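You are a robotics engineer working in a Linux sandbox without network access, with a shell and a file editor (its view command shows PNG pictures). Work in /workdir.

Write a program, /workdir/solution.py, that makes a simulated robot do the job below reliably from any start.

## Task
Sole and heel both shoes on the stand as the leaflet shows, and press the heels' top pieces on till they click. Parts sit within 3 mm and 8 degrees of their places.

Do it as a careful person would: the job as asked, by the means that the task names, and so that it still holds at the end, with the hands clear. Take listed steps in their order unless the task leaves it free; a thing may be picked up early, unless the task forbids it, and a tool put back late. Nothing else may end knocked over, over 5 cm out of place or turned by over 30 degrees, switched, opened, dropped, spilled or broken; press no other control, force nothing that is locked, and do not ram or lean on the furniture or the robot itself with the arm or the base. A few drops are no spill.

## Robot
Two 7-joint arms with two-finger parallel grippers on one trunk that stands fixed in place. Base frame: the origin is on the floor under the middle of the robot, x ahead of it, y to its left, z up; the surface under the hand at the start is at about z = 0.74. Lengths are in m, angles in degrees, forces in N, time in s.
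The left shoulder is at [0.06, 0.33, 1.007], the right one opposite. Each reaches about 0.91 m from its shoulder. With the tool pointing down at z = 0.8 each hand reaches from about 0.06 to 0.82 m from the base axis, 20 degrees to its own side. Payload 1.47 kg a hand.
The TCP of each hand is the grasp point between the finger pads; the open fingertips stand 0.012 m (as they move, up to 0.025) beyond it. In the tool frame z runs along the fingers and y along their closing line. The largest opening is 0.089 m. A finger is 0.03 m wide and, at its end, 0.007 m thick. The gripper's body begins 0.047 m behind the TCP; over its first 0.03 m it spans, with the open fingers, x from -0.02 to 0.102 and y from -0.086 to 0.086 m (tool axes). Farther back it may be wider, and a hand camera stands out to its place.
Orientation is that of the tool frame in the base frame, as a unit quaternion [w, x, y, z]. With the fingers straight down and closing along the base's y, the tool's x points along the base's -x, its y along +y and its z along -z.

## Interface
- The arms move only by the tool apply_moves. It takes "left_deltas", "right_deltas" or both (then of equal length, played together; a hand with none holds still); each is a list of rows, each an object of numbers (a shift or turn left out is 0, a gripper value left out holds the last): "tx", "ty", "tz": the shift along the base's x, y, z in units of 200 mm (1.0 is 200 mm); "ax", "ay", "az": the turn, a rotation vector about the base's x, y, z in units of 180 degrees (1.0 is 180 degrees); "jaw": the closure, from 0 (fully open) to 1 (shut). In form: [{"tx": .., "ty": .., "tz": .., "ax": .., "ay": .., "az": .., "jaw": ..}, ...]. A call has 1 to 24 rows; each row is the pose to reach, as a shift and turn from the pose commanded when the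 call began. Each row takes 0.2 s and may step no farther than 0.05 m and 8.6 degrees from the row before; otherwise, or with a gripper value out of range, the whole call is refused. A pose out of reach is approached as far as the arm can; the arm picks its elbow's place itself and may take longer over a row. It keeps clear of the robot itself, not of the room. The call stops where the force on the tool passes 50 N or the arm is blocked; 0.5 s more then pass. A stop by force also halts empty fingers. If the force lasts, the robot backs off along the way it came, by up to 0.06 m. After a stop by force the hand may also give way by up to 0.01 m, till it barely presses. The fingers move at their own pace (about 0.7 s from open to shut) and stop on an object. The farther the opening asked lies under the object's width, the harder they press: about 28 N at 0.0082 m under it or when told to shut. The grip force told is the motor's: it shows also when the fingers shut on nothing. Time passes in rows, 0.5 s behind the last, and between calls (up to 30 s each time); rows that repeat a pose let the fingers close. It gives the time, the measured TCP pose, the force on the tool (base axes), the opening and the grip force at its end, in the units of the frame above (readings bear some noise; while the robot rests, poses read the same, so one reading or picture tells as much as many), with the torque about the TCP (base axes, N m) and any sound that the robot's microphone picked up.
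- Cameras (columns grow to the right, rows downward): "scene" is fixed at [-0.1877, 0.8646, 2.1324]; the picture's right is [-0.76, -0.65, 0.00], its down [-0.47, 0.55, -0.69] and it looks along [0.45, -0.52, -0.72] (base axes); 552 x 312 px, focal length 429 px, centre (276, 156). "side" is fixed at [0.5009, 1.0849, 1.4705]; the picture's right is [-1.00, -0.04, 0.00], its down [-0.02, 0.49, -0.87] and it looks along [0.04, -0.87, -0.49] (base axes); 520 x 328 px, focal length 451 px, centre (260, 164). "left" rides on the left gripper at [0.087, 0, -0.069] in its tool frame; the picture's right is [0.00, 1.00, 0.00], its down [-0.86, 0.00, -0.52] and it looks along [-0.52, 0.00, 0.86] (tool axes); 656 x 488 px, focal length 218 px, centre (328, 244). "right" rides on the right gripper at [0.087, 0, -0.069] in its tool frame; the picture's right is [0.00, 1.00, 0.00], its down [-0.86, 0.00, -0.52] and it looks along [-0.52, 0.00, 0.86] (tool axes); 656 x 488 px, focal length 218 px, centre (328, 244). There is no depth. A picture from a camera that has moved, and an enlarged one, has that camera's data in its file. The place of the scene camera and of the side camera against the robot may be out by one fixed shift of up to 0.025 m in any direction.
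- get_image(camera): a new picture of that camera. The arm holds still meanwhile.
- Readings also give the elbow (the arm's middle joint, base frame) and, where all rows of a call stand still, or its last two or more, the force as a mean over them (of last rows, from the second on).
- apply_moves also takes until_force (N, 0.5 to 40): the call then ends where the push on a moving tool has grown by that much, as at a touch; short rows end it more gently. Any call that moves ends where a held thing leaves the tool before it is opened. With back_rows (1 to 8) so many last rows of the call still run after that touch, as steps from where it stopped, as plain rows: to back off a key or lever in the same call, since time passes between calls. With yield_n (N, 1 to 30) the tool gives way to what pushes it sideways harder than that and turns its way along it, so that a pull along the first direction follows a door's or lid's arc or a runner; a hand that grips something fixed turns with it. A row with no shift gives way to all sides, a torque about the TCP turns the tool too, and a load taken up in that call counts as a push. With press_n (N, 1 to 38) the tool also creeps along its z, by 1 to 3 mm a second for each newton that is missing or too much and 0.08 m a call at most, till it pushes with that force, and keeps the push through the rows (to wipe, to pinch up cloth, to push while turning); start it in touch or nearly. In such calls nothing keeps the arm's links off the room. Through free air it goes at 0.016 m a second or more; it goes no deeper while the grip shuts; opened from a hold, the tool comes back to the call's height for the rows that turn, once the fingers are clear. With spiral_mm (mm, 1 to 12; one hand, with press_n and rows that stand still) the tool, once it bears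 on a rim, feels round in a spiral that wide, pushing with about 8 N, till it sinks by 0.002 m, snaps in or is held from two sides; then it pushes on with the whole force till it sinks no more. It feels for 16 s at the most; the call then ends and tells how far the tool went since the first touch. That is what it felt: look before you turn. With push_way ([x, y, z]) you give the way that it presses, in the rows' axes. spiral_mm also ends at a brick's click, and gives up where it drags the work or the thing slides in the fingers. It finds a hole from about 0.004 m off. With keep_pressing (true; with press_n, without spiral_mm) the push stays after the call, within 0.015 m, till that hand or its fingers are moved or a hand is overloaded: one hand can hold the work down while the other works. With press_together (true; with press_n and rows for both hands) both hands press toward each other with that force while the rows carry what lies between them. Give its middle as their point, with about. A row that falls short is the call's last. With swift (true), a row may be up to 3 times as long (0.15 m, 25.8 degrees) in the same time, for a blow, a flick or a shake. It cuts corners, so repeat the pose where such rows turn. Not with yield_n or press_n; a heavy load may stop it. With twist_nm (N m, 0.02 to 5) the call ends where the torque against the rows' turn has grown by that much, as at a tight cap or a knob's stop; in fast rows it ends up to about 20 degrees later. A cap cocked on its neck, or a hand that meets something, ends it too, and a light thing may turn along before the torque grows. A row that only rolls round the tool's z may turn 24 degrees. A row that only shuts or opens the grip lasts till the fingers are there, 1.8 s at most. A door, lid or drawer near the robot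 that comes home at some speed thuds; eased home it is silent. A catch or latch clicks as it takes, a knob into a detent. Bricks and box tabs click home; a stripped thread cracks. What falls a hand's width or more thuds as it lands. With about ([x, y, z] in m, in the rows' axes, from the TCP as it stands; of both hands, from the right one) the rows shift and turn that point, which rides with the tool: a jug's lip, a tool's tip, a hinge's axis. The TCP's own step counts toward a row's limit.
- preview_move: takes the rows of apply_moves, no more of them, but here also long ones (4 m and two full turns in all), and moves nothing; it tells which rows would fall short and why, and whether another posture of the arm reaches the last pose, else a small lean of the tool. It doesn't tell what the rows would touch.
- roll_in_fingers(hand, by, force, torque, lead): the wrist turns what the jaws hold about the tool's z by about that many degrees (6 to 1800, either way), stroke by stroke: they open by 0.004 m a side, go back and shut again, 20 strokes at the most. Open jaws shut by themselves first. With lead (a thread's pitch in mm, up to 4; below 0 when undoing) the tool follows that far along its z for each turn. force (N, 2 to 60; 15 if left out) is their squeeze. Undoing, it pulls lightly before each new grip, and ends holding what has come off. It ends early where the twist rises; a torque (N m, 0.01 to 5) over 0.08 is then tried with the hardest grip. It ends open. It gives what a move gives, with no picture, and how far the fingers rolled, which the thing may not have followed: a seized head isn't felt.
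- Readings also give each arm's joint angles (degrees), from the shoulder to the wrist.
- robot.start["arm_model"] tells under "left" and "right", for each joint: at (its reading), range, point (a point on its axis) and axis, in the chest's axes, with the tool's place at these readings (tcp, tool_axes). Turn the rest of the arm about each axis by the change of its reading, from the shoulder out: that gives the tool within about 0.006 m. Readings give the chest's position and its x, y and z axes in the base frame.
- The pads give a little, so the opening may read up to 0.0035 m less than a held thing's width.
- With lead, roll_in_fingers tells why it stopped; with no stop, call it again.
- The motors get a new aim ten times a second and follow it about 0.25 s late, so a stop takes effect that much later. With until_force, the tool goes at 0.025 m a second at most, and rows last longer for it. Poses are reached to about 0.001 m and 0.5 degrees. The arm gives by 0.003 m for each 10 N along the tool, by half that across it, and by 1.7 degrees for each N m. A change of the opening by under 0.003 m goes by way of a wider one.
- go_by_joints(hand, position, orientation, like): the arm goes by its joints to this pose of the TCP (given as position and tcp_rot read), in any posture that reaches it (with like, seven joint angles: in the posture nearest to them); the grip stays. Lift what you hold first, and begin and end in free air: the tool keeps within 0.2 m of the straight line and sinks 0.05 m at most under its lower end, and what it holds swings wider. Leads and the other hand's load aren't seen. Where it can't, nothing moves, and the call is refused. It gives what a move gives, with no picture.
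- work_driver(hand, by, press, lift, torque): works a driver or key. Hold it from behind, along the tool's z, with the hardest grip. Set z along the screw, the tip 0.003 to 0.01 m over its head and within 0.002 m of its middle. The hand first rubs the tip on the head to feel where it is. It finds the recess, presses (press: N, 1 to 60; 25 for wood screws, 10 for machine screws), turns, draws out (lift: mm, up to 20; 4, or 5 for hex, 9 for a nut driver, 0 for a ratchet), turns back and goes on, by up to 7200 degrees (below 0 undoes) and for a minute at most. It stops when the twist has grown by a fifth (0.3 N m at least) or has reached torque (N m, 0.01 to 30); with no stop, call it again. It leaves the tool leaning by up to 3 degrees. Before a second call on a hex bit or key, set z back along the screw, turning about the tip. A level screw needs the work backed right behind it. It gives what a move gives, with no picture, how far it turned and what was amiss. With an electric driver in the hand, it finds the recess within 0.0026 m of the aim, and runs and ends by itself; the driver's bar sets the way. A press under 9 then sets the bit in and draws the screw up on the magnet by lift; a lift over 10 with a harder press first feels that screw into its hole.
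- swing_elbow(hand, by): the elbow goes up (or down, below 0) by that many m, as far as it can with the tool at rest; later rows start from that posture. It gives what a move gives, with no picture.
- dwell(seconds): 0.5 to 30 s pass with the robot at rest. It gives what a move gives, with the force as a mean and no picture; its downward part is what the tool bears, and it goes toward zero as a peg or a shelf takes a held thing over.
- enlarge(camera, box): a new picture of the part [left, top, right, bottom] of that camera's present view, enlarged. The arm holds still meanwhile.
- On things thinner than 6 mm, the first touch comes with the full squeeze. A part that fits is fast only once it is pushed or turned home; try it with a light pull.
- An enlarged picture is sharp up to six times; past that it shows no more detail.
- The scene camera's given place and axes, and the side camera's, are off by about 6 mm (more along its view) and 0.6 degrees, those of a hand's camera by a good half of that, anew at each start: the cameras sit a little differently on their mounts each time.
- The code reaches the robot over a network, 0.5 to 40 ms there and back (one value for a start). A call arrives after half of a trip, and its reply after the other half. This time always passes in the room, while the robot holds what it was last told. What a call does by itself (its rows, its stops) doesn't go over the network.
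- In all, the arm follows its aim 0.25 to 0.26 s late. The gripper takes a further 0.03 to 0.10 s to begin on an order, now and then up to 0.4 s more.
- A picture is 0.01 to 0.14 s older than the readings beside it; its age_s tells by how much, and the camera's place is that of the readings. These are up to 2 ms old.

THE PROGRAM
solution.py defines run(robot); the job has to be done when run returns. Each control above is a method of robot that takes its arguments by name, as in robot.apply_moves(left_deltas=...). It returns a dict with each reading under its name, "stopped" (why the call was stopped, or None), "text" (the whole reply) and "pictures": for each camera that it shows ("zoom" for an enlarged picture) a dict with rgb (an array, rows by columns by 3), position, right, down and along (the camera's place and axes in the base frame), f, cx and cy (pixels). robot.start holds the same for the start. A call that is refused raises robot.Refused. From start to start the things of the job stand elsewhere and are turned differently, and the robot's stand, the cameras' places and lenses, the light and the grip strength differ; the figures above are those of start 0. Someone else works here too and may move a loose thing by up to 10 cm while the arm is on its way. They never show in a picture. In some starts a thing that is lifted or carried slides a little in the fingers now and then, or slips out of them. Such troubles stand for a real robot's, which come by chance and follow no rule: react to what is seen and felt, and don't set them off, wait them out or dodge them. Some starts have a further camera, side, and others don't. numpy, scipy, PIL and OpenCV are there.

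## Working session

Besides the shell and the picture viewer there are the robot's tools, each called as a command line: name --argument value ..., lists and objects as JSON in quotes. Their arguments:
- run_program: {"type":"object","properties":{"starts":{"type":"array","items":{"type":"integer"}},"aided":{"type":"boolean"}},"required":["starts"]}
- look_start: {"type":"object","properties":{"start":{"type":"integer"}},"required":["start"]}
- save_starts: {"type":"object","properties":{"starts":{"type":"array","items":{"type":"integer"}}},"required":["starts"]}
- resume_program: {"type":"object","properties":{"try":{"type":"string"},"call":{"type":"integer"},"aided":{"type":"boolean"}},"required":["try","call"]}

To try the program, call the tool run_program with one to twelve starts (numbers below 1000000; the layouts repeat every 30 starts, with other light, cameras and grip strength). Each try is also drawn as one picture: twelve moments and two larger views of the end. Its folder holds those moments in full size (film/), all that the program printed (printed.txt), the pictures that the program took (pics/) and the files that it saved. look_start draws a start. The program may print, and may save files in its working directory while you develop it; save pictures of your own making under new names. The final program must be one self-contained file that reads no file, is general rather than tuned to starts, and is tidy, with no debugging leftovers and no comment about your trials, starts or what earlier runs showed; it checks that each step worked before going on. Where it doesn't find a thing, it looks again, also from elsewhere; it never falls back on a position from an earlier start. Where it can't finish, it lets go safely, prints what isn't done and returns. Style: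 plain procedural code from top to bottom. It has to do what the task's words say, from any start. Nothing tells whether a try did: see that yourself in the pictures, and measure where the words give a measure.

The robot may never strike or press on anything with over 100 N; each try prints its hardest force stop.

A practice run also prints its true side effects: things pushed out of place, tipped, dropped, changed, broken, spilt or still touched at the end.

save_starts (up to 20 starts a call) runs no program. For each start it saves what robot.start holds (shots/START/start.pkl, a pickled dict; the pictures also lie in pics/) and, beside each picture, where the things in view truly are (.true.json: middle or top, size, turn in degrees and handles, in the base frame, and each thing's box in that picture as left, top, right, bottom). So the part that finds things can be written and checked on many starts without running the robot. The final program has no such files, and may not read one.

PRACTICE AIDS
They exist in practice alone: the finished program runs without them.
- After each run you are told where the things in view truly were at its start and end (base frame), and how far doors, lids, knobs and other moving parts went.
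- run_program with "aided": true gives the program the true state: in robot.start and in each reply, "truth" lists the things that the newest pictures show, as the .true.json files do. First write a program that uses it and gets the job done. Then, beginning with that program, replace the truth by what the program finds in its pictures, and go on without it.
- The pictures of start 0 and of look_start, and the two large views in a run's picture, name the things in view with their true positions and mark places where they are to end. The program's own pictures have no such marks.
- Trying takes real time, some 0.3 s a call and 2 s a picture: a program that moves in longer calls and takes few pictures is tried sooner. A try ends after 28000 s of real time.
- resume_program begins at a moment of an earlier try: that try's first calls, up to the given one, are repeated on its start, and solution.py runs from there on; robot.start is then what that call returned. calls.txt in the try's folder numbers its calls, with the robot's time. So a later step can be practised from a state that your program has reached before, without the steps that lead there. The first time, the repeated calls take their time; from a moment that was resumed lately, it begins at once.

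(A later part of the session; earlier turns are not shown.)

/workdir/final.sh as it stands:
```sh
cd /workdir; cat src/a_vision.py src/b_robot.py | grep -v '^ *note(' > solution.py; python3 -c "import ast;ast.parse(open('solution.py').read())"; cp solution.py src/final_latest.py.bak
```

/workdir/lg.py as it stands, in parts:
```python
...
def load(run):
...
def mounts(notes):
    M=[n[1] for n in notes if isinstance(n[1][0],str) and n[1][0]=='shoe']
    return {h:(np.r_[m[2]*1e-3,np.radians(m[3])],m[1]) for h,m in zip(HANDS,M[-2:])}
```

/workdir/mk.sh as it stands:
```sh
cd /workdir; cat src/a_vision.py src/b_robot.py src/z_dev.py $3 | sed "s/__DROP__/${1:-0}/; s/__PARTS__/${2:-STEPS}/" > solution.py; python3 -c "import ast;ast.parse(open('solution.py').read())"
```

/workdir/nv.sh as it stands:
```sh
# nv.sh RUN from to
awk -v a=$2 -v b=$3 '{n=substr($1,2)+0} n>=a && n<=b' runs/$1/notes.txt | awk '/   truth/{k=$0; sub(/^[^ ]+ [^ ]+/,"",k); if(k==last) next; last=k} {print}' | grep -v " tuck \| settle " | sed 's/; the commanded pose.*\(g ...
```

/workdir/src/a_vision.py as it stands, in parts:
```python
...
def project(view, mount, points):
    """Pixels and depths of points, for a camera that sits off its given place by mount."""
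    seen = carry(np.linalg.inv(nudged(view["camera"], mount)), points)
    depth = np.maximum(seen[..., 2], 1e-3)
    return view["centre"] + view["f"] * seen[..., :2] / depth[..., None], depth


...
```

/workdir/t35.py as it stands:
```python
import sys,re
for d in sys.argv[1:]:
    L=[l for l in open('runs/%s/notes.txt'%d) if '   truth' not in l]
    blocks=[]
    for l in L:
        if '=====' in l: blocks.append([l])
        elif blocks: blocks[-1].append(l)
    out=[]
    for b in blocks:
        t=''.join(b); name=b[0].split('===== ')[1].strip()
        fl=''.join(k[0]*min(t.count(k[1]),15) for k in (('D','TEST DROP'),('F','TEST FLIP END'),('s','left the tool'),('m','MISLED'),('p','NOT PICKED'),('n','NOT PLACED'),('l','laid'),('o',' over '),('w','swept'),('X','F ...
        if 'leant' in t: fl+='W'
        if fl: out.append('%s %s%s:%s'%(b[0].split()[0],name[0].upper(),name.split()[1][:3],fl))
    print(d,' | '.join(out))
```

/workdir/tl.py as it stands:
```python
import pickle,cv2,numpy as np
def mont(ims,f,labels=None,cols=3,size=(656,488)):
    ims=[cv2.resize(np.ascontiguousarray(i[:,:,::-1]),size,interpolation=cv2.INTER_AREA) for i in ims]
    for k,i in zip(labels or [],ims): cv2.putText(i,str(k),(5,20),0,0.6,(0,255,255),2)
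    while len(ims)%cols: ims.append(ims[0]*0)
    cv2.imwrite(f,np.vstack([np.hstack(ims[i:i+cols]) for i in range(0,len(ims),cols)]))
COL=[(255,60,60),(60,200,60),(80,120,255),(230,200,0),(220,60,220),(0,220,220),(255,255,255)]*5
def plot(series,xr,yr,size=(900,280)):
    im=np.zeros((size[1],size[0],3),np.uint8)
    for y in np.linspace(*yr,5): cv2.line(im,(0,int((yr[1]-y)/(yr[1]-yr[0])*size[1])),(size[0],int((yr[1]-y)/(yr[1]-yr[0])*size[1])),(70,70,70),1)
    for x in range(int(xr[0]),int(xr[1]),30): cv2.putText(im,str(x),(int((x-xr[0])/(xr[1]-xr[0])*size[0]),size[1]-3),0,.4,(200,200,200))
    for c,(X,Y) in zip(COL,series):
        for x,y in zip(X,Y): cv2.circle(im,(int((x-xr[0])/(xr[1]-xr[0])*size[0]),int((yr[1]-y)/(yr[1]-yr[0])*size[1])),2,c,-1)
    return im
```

run_program --starts '[46,1035,1026,1032,82,145]' --aided true

```text
start 46: the program ran to its end; ended at 1118 s after 780 calls; force stops 0; side effects: none; picture: runs/040_start46/film.png
truly, at the start (base frame, m): blue shank middle [0.715, -0.4, 0.757], turned -12.0 degrees; right-foot cork filler middle [0.606, -0.377, 0.757], turned -12.0 degrees; right-foot treaded outsole middle [0.651, -0.199, 0.758], turned -12.0 degrees; cream heel lift middle [0.674, -0.308, 0.758], turned -12.0 degrees; brown heel lift middle [0.514, -0.274, 0.758], turned -12.0 degrees; orange heel lift middle [0.756, -0.326, 0.758], turned -12.0 degrees; red heel lift middle [0.596, -0.292, 0.758], turned -12.0 degrees; blue shank middle [0.734, 0.403, 0.757], turned -3.0 degrees; left-foot cork filler middle [0.622, 0.409, 0.757], turned -3.0 degrees; left-foot treaded outsole middle [0.62, 0.226, 0.758], turned -3.0 degrees; cream heel lift middle [0.588, 0.329, 0.758], turned -3.0 degrees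; brown heel lift middle [0.753, 0.321, 0.758], turned -3.0 degrees; orange heel lift middle [0.508, 0.333, 0.758], turned -3.0 degrees; red heel lift middle [0.673, 0.325, 0.758], turned -3.0 degrees; black heel top piece middle [0.503, -0.355, 0.759], turned -12.0 degrees; black heel top piece middle [0.516, 0.414, 0.759], turned -3.0 degrees
truly, at the end (base frame, m): right-foot cork filler middle [0.742, -0.045, 0.868], turned -1.0 degrees; right-foot treaded outsole middle [0.675, -0.045, 0.875], turned 0.0 degrees; cream heel lift middle [0.586, -0.045, 0.884], turned 0.0 degrees; brown heel lift middle [0.587, -0.045, 0.893], turned 0.0 degrees; orange heel lift middle [0.785, -0.271, 0.773], turned 70.0 degrees; red heel lift middle [0.596, -0.292, 0.758], turned -12.0 degrees; blue shank middle [0.662, 0.071, 0.868], turned 0.0 degrees; left-foot cork filler middle [0.742, 0.075, 0.868], turned 0.0 degrees; left-foot treaded outsole middle [0.675, 0.076, 0.875], turned 0.0 degrees; cream heel lift middle [0.586, 0.075, 0.884], turned 0.0 degrees; brown heel lift middle [0.587, 0.075, 0.893], turned 0.0 degrees; orange heel lift middle [0.588, 0.075, 0.902], turned 0.0 degrees; red heel lift middle [0.589, 0.075, 0.911], turned 0.0 degrees; black heel top piece middle [0.503, -0.355, 0.759], turned -12.0 degrees; black heel top piece middle [0.589, 0.075, 0.921], turned 0.0 degrees; left-foot parts board middle [0.629, 0.308, 0.747], turned -93.0 degrees
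#446 622s FAILED right orange lift
Both shoes are soled and heeled.
cpu 74 elbow -0.3366

start 1035: the program ran to its end; ended at 1109 s after 778 calls; force stops 0; side effects: none; picture: runs/040_start1035/film.png
truly, at the start (base frame, m): blue shank middle [0.751, -0.37, 0.757], turned 0.0 degrees; right-foot cork filler middle [0.64, -0.37, 0.757], turned 0.0 degrees; right-foot treaded outsole middle [0.647, -0.187, 0.758], turned 0.0 degrees; cream heel lift middle [0.691, -0.289, 0.758], turned 0.0 degrees; brown heel lift middle [0.528, -0.289, 0.758], turned 0.0 degrees; orange heel lift middle [0.775, -0.289, 0.758], turned 0.0 degrees; red heel lift middle [0.612, -0.289, 0.758], turned 0.0 degrees; blue shank middle [0.678, 0.418, 0.757], turned 10.0 degrees; left-foot cork filler middle [0.568, 0.4, 0.757], turned 10.0 degrees; left-foot treaded outsole middle [0.605, 0.221, 0.758], turned 10.0 degrees; cream heel lift middle [0.551, 0.315, 0.758], turned 10.0 degrees; brown heel lift middle [0.714, 0.342, 0.758], turned 10.0 degrees; orange heel lift middle [0.472, 0.301, 0.758], turned 10.0 degrees; red heel lift middle [0.635, 0.329, 0.758], turned 10.0 degrees; black heel top piece middle [0.534, -0.37, 0.759], turned 0.0 degrees; black heel top piece middle [0.463, 0.382, 0.759], turned 10.0 degrees
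truly, at the end (base frame, m): right-foot cork filler middle [0.742, -0.045, 0.868], turned 0.0 degrees; right-foot treaded outsole middle [0.675, -0.045, 0.875], turned 0.0 degrees; cream heel lift middle [0.586, -0.045, 0.884], turned 0.0 degrees; brown heel lift middle [0.587, -0.045, 0.893], turned 0.0 degrees; orange heel lift middle [0.588, -0.045, 0.902], turned 0.0 degrees; red heel lift middle [0.589, -0.045, 0.911], turned 0.0 degrees; blue shank middle [0.662, 0.071, 0.868], turned 0.0 degrees; left-foot cork filler middle [0.742, 0.075, 0.868], turned 0.0 degrees; left-foot treaded outsole middle [0.675, 0.076, 0.875], turned 0.0 degrees; cream heel lift middle [0.586, 0.075, 0.884], turned 0.0 degrees; brown heel lift middle [0.587, 0.075, 0.893], turned 0.0 degrees; orange heel lift middle [0.588, 0.075, 0.902], turned 0.0 degrees; red heel lift middle [0.589, 0.075, 0.911], turned 0.0 degrees; black heel top piece middle [0.589, -0.045, 0.921], turned 0.0 degrees; black heel top piece middle [0.589, 0.075, 0.921], turned 0.0 degrees; left-foot parts board middle [0.596, 0.304, 0.747], turned -80.0 degrees
Both shoes are soled and heeled.
cpu 53 elbow -0.3419

start 1026: the program ran to its end; ended at 1271 s after 856 calls; force stops 0; side effects: none; picture: runs/040_start1026/film.png
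truly, at the start (base frame, m): blue shank middle [0.708, -0.517, 0.757], turned -10.0 degrees; right-foot cork filler middle [0.598, -0.499, 0.757], turned -10.0 degrees; right-foot treaded outsole middle [0.635, -0.319, 0.758], turned -10.0 degrees; cream heel lift middle [0.662, -0.427, 0.758], turned -10.0 degrees; brown heel lift middle [0.501, -0.4, 0.758], turned -10.0 degrees; orange heel lift middle [0.745, -0.442, 0.758], turned -10.0 degrees; red heel lift middle [0.584, -0.414, 0.758], turned -10.0 degrees; blue shank middle [0.793, 0.328, 0.757], turned 5.0 degrees; left-foot cork filler middle [0.682, 0.318, 0.757], turned 5.0 degrees; left-foot treaded outsole middle [0.705, 0.136, 0.758], turned 5.0 degrees; cream heel lift middle [0.659, 0.234, 0.758], turned 5.0 degrees; brown heel lift middle [0.823, 0.249, 0.758], turned 5.0 degrees; orange heel lift middle [0.579, 0.226, 0.758], turned 5.0 degrees; red heel lift middle [0.743, 0.242, 0.758], turned 5.0 degrees; black heel top piece middle [0.493, -0.48, 0.759], turned -10.0 degrees; black heel top piece middle [0.576, 0.308, 0.759], turned 5.0 degrees
truly, at the end (base frame, m): blue shank middle [0.662, -0.141, 0.868], turned 0.0 degrees; right-foot cork filler middle [0.742, -0.145, 0.868], turned 1.0 degrees; right-foot treaded outsole middle [0.675, -0.145, 0.875], turned 0.0 degrees; cream heel lift middle [0.586, -0.145, 0.884], turned 0.0 degrees; brown heel lift middle [0.587, -0.145, 0.893], turned 0.0 degrees; orange heel lift middle [0.588, -0.145, 0.902], turned 0.0 degrees; red heel lift middle [0.589, -0.145, 0.911], turned 0.0 degrees; blue shank middle [0.662, -0.029, 0.868], turned 1.0 degrees; left-foot cork filler middle [0.742, -0.024, 0.868], turned 1.0 degrees; left-foot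 treaded outsole middle [0.675, -0.024, 0.875], turned 0.0 degrees; cream heel lift middle [0.586, -0.025, 0.884], turned 0.0 degrees; brown heel lift middle [0.587, -0.025, 0.893], turned 0.0 degrees; orange heel lift middle [0.588, -0.025, 0.902], turned 0.0 degrees; red heel lift middle [0.589, -0.025, 0.911], turned 0.0 degrees; black heel top piece middle [0.589, -0.145, 0.921], turned 0.0 degrees; black heel top piece middle [0.589, -0.025, 0.921], turned 0.0 degrees
Both shoes are soled and heeled.
cpu 64 elbow -0.354

start 1032: the program ran to its end; ended at 1342 s after 905 calls; force stops 0; side effects: none; picture: runs/040_start1032/film.png
truly, at the start (base frame, m): blue shank middle [0.696, -0.371, 0.757], turned -4.0 degrees; right-foot cork filler middle [0.585, -0.364, 0.757], turned -4.0 degrees; right-foot treaded outsole middle [0.604, -0.181, 0.758], turned -4.0 degrees; cream heel lift middle [0.642, -0.286, 0.758], turned -4.0 degrees; brown heel lift middle [0.479, -0.275, 0.758], turned -4.0 degrees; orange heel lift middle [0.725, -0.292, 0.758], turned -4.0 degrees; red heel lift middle [0.563, -0.28, 0.758], turned -4.0 degrees; blue shank middle [0.634, 0.387, 0.757], turned -2.0 degrees; left-foot cork filler middle [0.523, 0.391, 0.757], turned -2.0 degrees; left-foot treaded outsole middle [0.524, 0.208, 0.758], turned -2.0 degrees; cream heel lift middle [0.49, 0.31, 0.758], turned -2.0 degrees; brown heel lift middle [0.654, 0.306, 0.758], turned -2.0 degrees; orange heel lift middle [0.41, 0.312, 0.758], turned -2.0 degrees; red heel lift middle [0.574, 0.308, 0.758], turned -2.0 degrees; black heel top piece middle [0.479, -0.356, 0.759], turned -4.0 degrees; black heel top piece middle [0.417, 0.393, 0.759],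 turned -2.0 degrees
truly, at the end (base frame, m): blue shank middle [0.612, -0.041, 0.868], turned 1.0 degrees; right-foot cork filler middle [0.691, -0.045, 0.868], turned -1.0 degrees; right-foot treaded outsole middle [0.625, -0.045, 0.875], turned 0.0 degrees; cream heel lift middle [0.536, -0.045, 0.884], turned 0.0 degrees; brown heel lift middle [0.536, -0.045, 0.893], turned 0.0 degrees; orange heel lift middle [0.538, -0.045, 0.902], turned 0.0 degrees; red heel lift middle [0.539, -0.045, 0.911], turned 0.0 degrees; blue shank middle [0.612, 0.071, 0.868], turned 0.0 degrees; left-foot cork filler middle [0.691, 0.075, 0.868], turned 1.0 degrees; left-foot treaded outsole middle [0.625, 0.076, 0.875], turned 0.0 degrees; cream heel lift middle [0.536, 0.075, 0.884], turned 0.0 degrees; brown heel lift middle [0.537, 0.075, 0.893], turned 0.0 degrees; orange heel lift middle [0.538, 0.075, 0.902], turned 0.0 degrees; red heel lift middle [0.538, 0.075, 0.911], turned 0.0 degrees; black heel top piece middle [0.539, -0.045, 0.921], turned 0.0 degrees; black heel top piece middle [0.539, 0.075, 0.921], turned 0.0 degrees
Both shoes are soled and heeled.
cpu 76 elbow -0.345

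start 82: the program ran to its end; ended at 1097 s after 766 calls; force stops 0; side effects: none; picture: runs/040_start82/film.png
truly, at the start (base frame, m): blue shank middle [0.689, -0.412, 0.757], turned -16.0 degrees; right-foot cork filler middle [0.581, -0.382, 0.757], turned -16.0 degrees; right-foot treaded outsole middle [0.638, -0.208, 0.758], turned -16.0 degrees; cream heel lift middle [0.653, -0.318, 0.758], turned -16.0 degrees; brown heel lift middle [0.496, -0.273, 0.758], turned -16.0 degrees; orange heel lift middle [0.734, -0.341, 0.758], turned -16.0 degrees; red heel lift middle [0.577, -0.296, 0.758], turned -16.0 degrees; blue shank middle [0.82, 0.388, 0.757], turned -11.0 degrees; left-foot cork filler middle [0.711, 0.41, 0.757], turned -11.0 degrees; left-foot treaded outsole middle [0.682, 0.229, 0.758], turned -11.0 degrees; cream heel lift middle [0.665, 0.336, 0.758], turned -11.0 degrees; brown heel lift middle [0.827, 0.304, 0.758], turned -11.0 degrees; orange heel lift middle [0.587, 0.351, 0.758], turned -11.0 degrees; red heel lift middle [0.748, 0.32, 0.758], turned -11.0 degrees; black heel top piece middle [0.479, -0.353, 0.759], turned -16.0 degrees; black heel top piece middle [0.607, 0.43, 0.759], turned -11.0 degrees
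truly, at the end (base frame, m): right-foot cork filler middle [0.742, -0.046, 0.868], turned 0.0 degrees; right-foot treaded outsole middle [0.675, -0.045, 0.875], turned 0.0 degrees; cream heel lift middle [0.586, -0.045, 0.884], turned 0.0 degrees; brown heel lift middle [0.586, -0.045, 0.893], turned 0.0 degrees; orange heel lift middle [0.588, -0.045, 0.902], turned 0.0 degrees; red heel lift middle [0.589, -0.044, 0.911], turned 0.0 degrees; blue shank middle [0.662, 0.071, 0.868], turned -1.0 degrees; left-foot cork filler middle [0.741, 0.075, 0.868], turned 0.0 degrees; left-foot treaded outsole middle [0.675, 0.075, 0.875], turned 0.0 degrees; cream heel lift middle [0.586, 0.075, 0.884], turned 0.0 degrees; brown heel lift middle [0.587, 0.076, 0.893], turned 0.0 degrees; orange heel lift middle [0.588, 0.075, 0.902], turned 0.0 degrees; red heel lift middle [0.588, 0.075, 0.911], turned 0.0 degrees; black heel top piece middle [0.589, -0.045, 0.921], turned 0.0 degrees; black heel top piece middle [0.589, 0.075, 0.921], turned 0.0 degrees; right-foot parts board middle [0.62, -0.289, 0.747], turned -106.0 degrees
Both shoes are soled and heeled.
cpu 44 elbow -0.3452

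start 145: the program ran to its end; ended at 1930 s after 1323 calls; force stops 0; side effects: none; picture: runs/040_start145/film.png
truly, at the start (base frame, m): blue shank middle [0.657, -0.41, 0.757], turned -11.0 degrees; right-foot cork filler middle [0.547, -0.39, 0.757], turned -11.0 degrees; right-foot treaded outsole middle [0.587, -0.211, 0.758], turned -11.0 degrees; cream heel lift middle [0.613, -0.319, 0.758], turned -11.0 degrees; brown heel lift middle [0.452, -0.289, 0.758], turned -11.0 degrees; orange heel lift middle [0.695, -0.335, 0.758], turned -11.0 degrees; red heel lift middle [0.535, -0.305, 0.758], turned -11.0 degrees; blue shank middle [0.819, 0.423, 0.757], turned 1.0 degrees; left-foot cork filler middle [0.707, 0.421, 0.757], turned 1.0 degrees; left-foot treaded outsole middle [0.717, 0.238, 0.758], turned 1.0 degrees; cream heel lift middle [0.678, 0.339, 0.758], turned 1.0 degrees; brown heel lift middle [0.843, 0.342, 0.758], turned 1.0 degrees; orange heel lift middle [0.598, 0.338, 0.758], turned 1.0 degrees; red heel lift middle [0.763, 0.341, 0.758], turned 1.0 degrees; black heel top piece middle [0.443, -0.37, 0.759], turned -11.0 degrees; black heel top piece middle [0.601, 0.419, 0.759], turned 1.0 degrees
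truly, at the end (base frame, m): blue shank middle [0.662, -0.041, 0.868], turned 0.0 degrees; right-foot cork filler middle [0.742, -0.045, 0.868], turned 0.0 degrees; right-foot treaded outsole middle [0.675, -0.045, 0.875], turned 0.0 degrees; cream heel lift middle [0.586, -0.045, 0.884], turned 0.0 degrees; brown heel lift middle [0.587, -0.045, 0.893], turned 0.0 degrees; orange heel lift middle [0.588, -0.045, 0.902], turned 0.0 degrees; red heel lift middle [0.589, -0.045, 0.911], turned 0.0 degrees; blue shank middle [0.662, 0.071, 0.868], turned -1.0 degrees; left-foot cork filler middle [0.742, 0.075, 0.868], turned 1.0 degrees; left-foot treaded outsole middle [0.675, 0.075, 0.875], turned 0.0 degrees; cream heel lift middle [0.586, 0.075, 0.884], turned 0.0 degrees; brown heel lift middle [0.587, 0.075, 0.893], turned 0.0 degrees; orange heel lift middle [0.588, 0.075, 0.902], turned 0.0 degrees; red heel lift middle [0.589, 0.075, 0.911], turned 0.0 degrees; black heel top piece middle [0.589, -0.045, 0.921], turned 0.0 degrees; black heel top piece middle [0.591, 0.274, 0.773], turned -72.0 degrees
#990 1415s FAILED left top piece
Both shoes are soled and heeled.
cpu 365 elbow -0.3471
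```

```bash
cd /workdir; sh final.sh; ls runs | tail -6; python3 t35.py $(cd runs; ls -d $(ls | tail -1 | cut -c1-3)_*) | cut -c1-300
```

```text
040_start1026
040_start1032
040_start1035
040_start145
040_start46
040_start82
040_start1026 #444 Ltop:DDDDDmplll | #652 Rtop:DDDDDppll
040_start1032 #192 Rout:s | #457 Ltop:DDDDDsplllloo | #745 Rtop:DDDDDpl
040_start1035 #454 Ltop:DDDDDll | #614 Rtop:DDDDDpl
040_start145 #207 Rout:s | #362 Lora:ssnl | #492 Rred:ssnl | #567 Ltop:DDDDDssmmmmmmnlloX | #991 Rtop:DDDDDssmmmplllo
040_start46 #361 Rora:smmX | #448 Lred:ssn | #496 Ltop:DDDDDssspppllll
040_start82 #448 Ltop:DDDDDl | #590 Rtop:DDDDDll
```

```bash
cd /workdir; sh nv.sh 040_start46 372 400 130 | head -22; python3 - <<'E'
from lg import *
ims=[];lab=[]
for run,h,c,a,b in (('040_start46','right',(0.785,-0.271,0.773),378,446),('040_start145','left',(0.591,0.274,0.773),930,990)):
    views,notes,calls=load(run); M=mounts(notes)
    ks=[k for k in views if a<=k<=b and calls[k][1]=='get_image'][-8:]
    for k in ks[:5]:
        v=views[k]; uv=project(v,M[h][0],np.array([c]))[0][0]
        ims.append(cv2.getRectSubPix(v['rgb'],(120,120),tuple(map(float,uv)))); lab.append('%s #%d'%(run[9:],k))
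mont(ims,'v/a.png',lab,5,(330,330))
E
```

```text
#374 527s TEXT ['stopped in row 2 (right hand): the held thing left the tool']
#375 527s    truth orange lift [0.785, -0.271, 0.773] 70 90 [0.746, 0.801]
#383 538s identify [790 -269.3 779.5 | 64.8 -2.9 19.9] 0.4051 
#384 538s identify [806.7 -276.7 747.7 | 66.2 0 0] 0.2468 
#388 544s identify [780.2 -258.8 788 | 47.3 25.8 2.2] 0.6772 
#394 552s plan (0, 0, 40, True) -2.491 101
#399 560s measure [780.2 -258.8 788 | 47.3 25.8 2.2] 0 
#399 560s MISLED (0, 0, 40, True)
```

View /workdir/v/a.png

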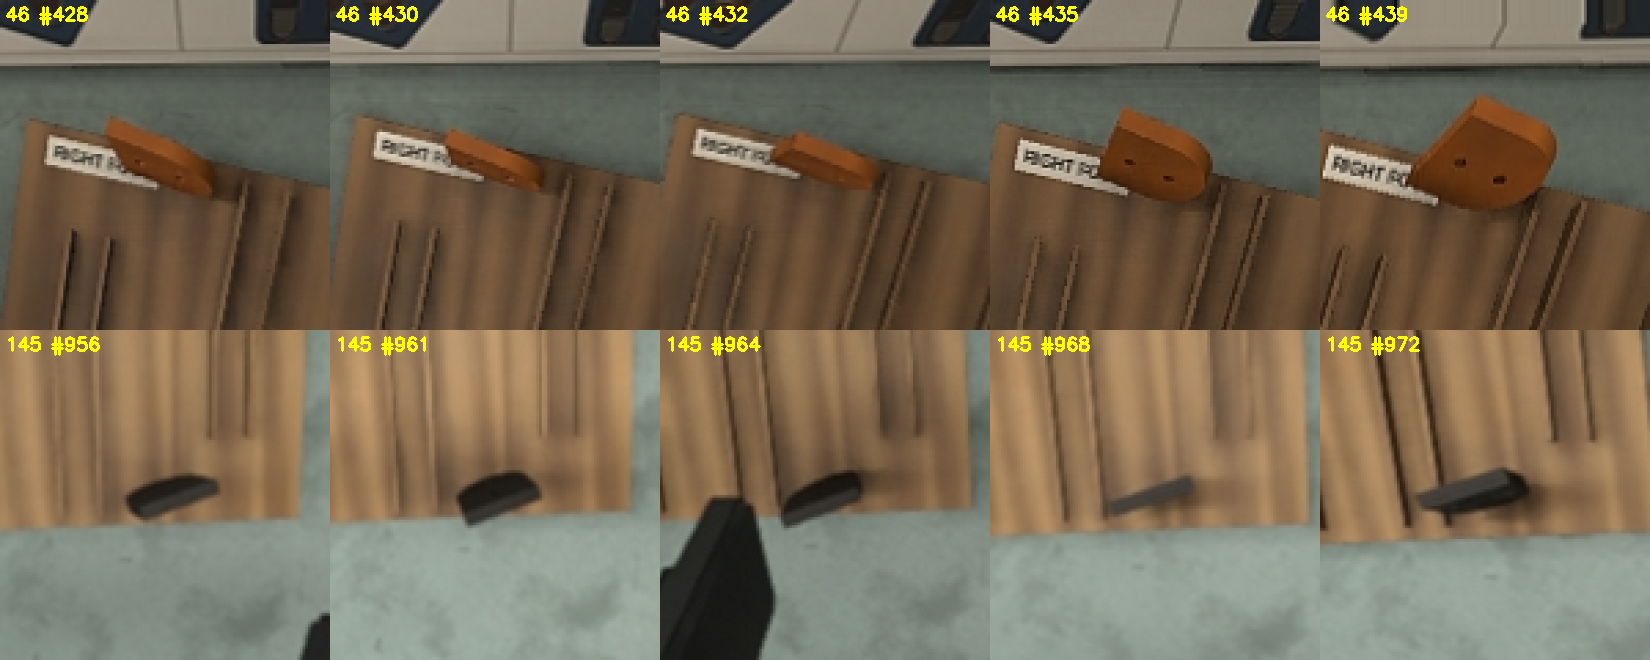

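```bash
cd /workdir; cp src/a_vision.py src/a_vision_v8.py.bak; cp src/b_robot.py src/b_robot_v8.py.bak; sh nv.sh 040_start145 567 1323 110 | grep -B3 "MISLED" | grep -v "^--\|plan" | head -32; sh nv.sh 040_start145 567 1323 110 | grep "truth\|over\|FAILED" | sed 's/truth black top piece//' | awk '{print $1,$3,$4,$5,$6,$7}' | tr '\n' ';' | cut -c1-1800
```

```text
#774 1109s identify [641.1 87 924.4 | 180 12.2 -0.2] 0.5161 UNDERSIDE
#776 1117s measure [677.3 83 958.5 | 179.9 0 0] 0.593 UNDERSIDE
#776 1117s MISLED (0, 180, 0, True)
#811 1165s identify [643.9 83.2 912.7 | 175.9 2.5 9.3] 0.4274 UNDERSIDE
#812 1165s identify [642 85.7 920.4 | 179.9 11.1 2.2] 0.5242 UNDERSIDE
#812 1165s MISLED None
#847 1213s identify [641.2 86.9 924.3 | 180 12.3 -0.1] 0.5161 UNDERSIDE
#849 1220s measure [655.7 65.7 911 | 175.7 -6.4 -15.2] 0.5806 UNDERSIDE
#849 1220s MISLED (0, 180, 0, True)
#883 1268s identify [643.6 76.8 908.8 | 179.7 10.4 -13] 0.4516 UNDERSIDE
#884 1268s identify [641 87 924.9 | 179.9 11.8 -0.7] 0.5 UNDERSIDE
#884 1268s MISLED None
#918 1318s identify [643.7 76.4 908.7 | 179.6 10.3 -15] 0.4435 UNDERSIDE
#919 1318s identify [641.1 87.4 925 | 180 12.1 -0.5] 0.5 UNDERSIDE
#919 1318s MISLED None
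#953 1366s identify [644 79.5 907.5 | -180 11.6 1.4] 0.4274 UNDERSIDE
#954 1366s identify [641.2 87 924.5 | -179.9 11.6 -0.3] 0.5 UNDERSIDE
#954 1366s MISLED None
#1035 1489s    truth black top piece [0.4, -0.002, 0.745] -90 180 [0.74, 0.749]
#1036 1489s identify [410.8 -7.3 769.2 | -89.7 0 0] 0.8952 UNDERSIDE
#1040 1499s measure [410.8 -7.3 769.2 | -89.7 0 0] 0 
#1040 1499s MISLED (0, 180, -36, False)
#1045 1507s identify [411.6 -7.3 770.6 | -89.1 0 0] 0.871 UNDERSIDE
#1049 1517s measure [411.6 -7.3 770.6 | -89.1 0 0] 0 
#1049 1517s MISLED (0, 180, -36, False)
#1086 1570s identify [644 -51.5 910.2 | -179.8 9.7 -4.5] 0.5645 UNDERSIDE
#1087 1570s identify [642.5 -54.6 919.4 | -179.8 10.5 1.2] 0.5323 UNDERSIDE
#1087 1570s MISLED None
#568 [0.601, 0.419, 0.759] 1 0;#584 [0.613, 0.491, 0.745] 1 180;#608 [0.4, 0.033, 0.745] 90 180;#622 over [400.6 34.5 788.6 |;#629 [0.403, 0.047, 0.745] -75 0;#648 [0.604, 0.28, 0.751] -3 0;#664 [0.595, 0.404, 0.759] -1 18;#685 [0.398, 0.039, 0.745] -1 0;#705 [0.594, 0.417, 0.759] -5 0;#721 [0.59, 0.275, 0.751] 12 0;#736 [0.591, 0.274, 0.773] -72 90;#990 FAILED left top piece ;#992 [0.443, -0.37, 0.759] -11 0;#1010 [0.398, -0.396, 0.753] -58 161;#1035 [0.4, -0.002, 0.745] -90 180;#1137 over [400.7 -5.1 787.9 |;#1144 [0.4, -0.013, 0.745] 90 0;#1164 [0.401, -0.008, 0.745] 85 0;#1183 [0.488, -0.297, 0.759] -4 0;#1203 [0.504, -0.289, 0.759] 1 0;#1222 [0.448, -0.368, 0.759] -17 0;#1240 [0.508, -0.238, 0.751] -18 0;#1256 [0.509, -0.236, 0.751] -18 0;#1289 [0.398, 0.002, 0.745] 0 0;#1304 [0.59, -0.044, 0.941] 0 0;#1311 [0.59, -0.045, 0.922] 0 0;#1319 [0.589, -0.045, 0.921] 0 0;
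```

```bash
cd /workdir/src; ls -la; wc -l a_vision.py b_robot.py z_dev.py; cat final.sh mk.sh
```

```text
total 692
drwxr-xr-x 2 agent agent  4096 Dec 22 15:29 .
drwxr-xr-x 8 agent agent  4096 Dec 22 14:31 ..
-rw-r--r-- 1 agent agent 22265 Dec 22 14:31 a_vision.py
-rw-r--r-- 1 agent agent 19134 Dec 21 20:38 a_vision_v1.py.bak
-rw-r--r-- 1 agent agent 19172 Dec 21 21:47 a_vision_v2.py.bak
-rw-r--r-- 1 agent agent 20788 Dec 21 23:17 a_vision_v3.py.bak
-rw-r--r-- 1 agent agent 20805 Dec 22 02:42 a_vision_v4.py.bak
-rw-r--r-- 1 agent agent 20852 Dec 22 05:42 a_vision_v5.py.bak
-rw-r--r-- 1 agent agent 21442 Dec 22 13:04 a_vision_v6.py.bak
-rw-r--r-- 1 agent agent 21458 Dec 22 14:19 a_vision_v7.py.bak
-rw-r--r-- 1 agent agent 22265 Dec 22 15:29 a_vision_v8.py.bak
-rw-r--r-- 1 agent agent 35685 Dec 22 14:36 b_robot.py
-rw-r--r-- 1 agent agent 20680 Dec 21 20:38 b_robot_v1.py.bak
-rw-r--r-- 1 agent agent 23970 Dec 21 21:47 b_robot_v2.py.bak
-rw-r--r-- 1 agent agent 30373 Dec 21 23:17 b_robot_v3.py.bak
-rw-r--r-- 1 agent agent 31282 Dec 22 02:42 b_robot_v4.py.bak
-rw-r--r-- 1 agent agent 34176 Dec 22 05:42 b_robot_v5.py.bak
-rw-r--r-- 1 agent agent 35266 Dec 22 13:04 b_robot_v6.py.bak
-rw-r--r-- 1 agent agent 35627 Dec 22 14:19 b_robot_v7.py.bak
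-rw-r--r-- 1 agent agent 35685 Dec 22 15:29 b_robot_v8.py.bak
-rw-r--r-- 1 agent agent 55843 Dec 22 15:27 final_latest.py.bak
-rw-r--r-- 1 agent agent 54620 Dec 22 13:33 final_run036.py.bak
-rw-r--r-- 1 agent agent 54978 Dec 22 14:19 final_run038.py.bak
-rw-r--r-- 1 agent agent   702 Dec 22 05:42 x_flip.py
-rw-r--r-- 1 agent agent  1429 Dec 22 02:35 x_test.py
-rw-r--r-- 1 agent agent  4510 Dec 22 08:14 z_dev.py
  450 a_vision.py
  730 b_robot.py
  109 z_dev.py
 1289 totalcat: final.sh: No such file or directory
cat: mk.sh: No such file or directory
```

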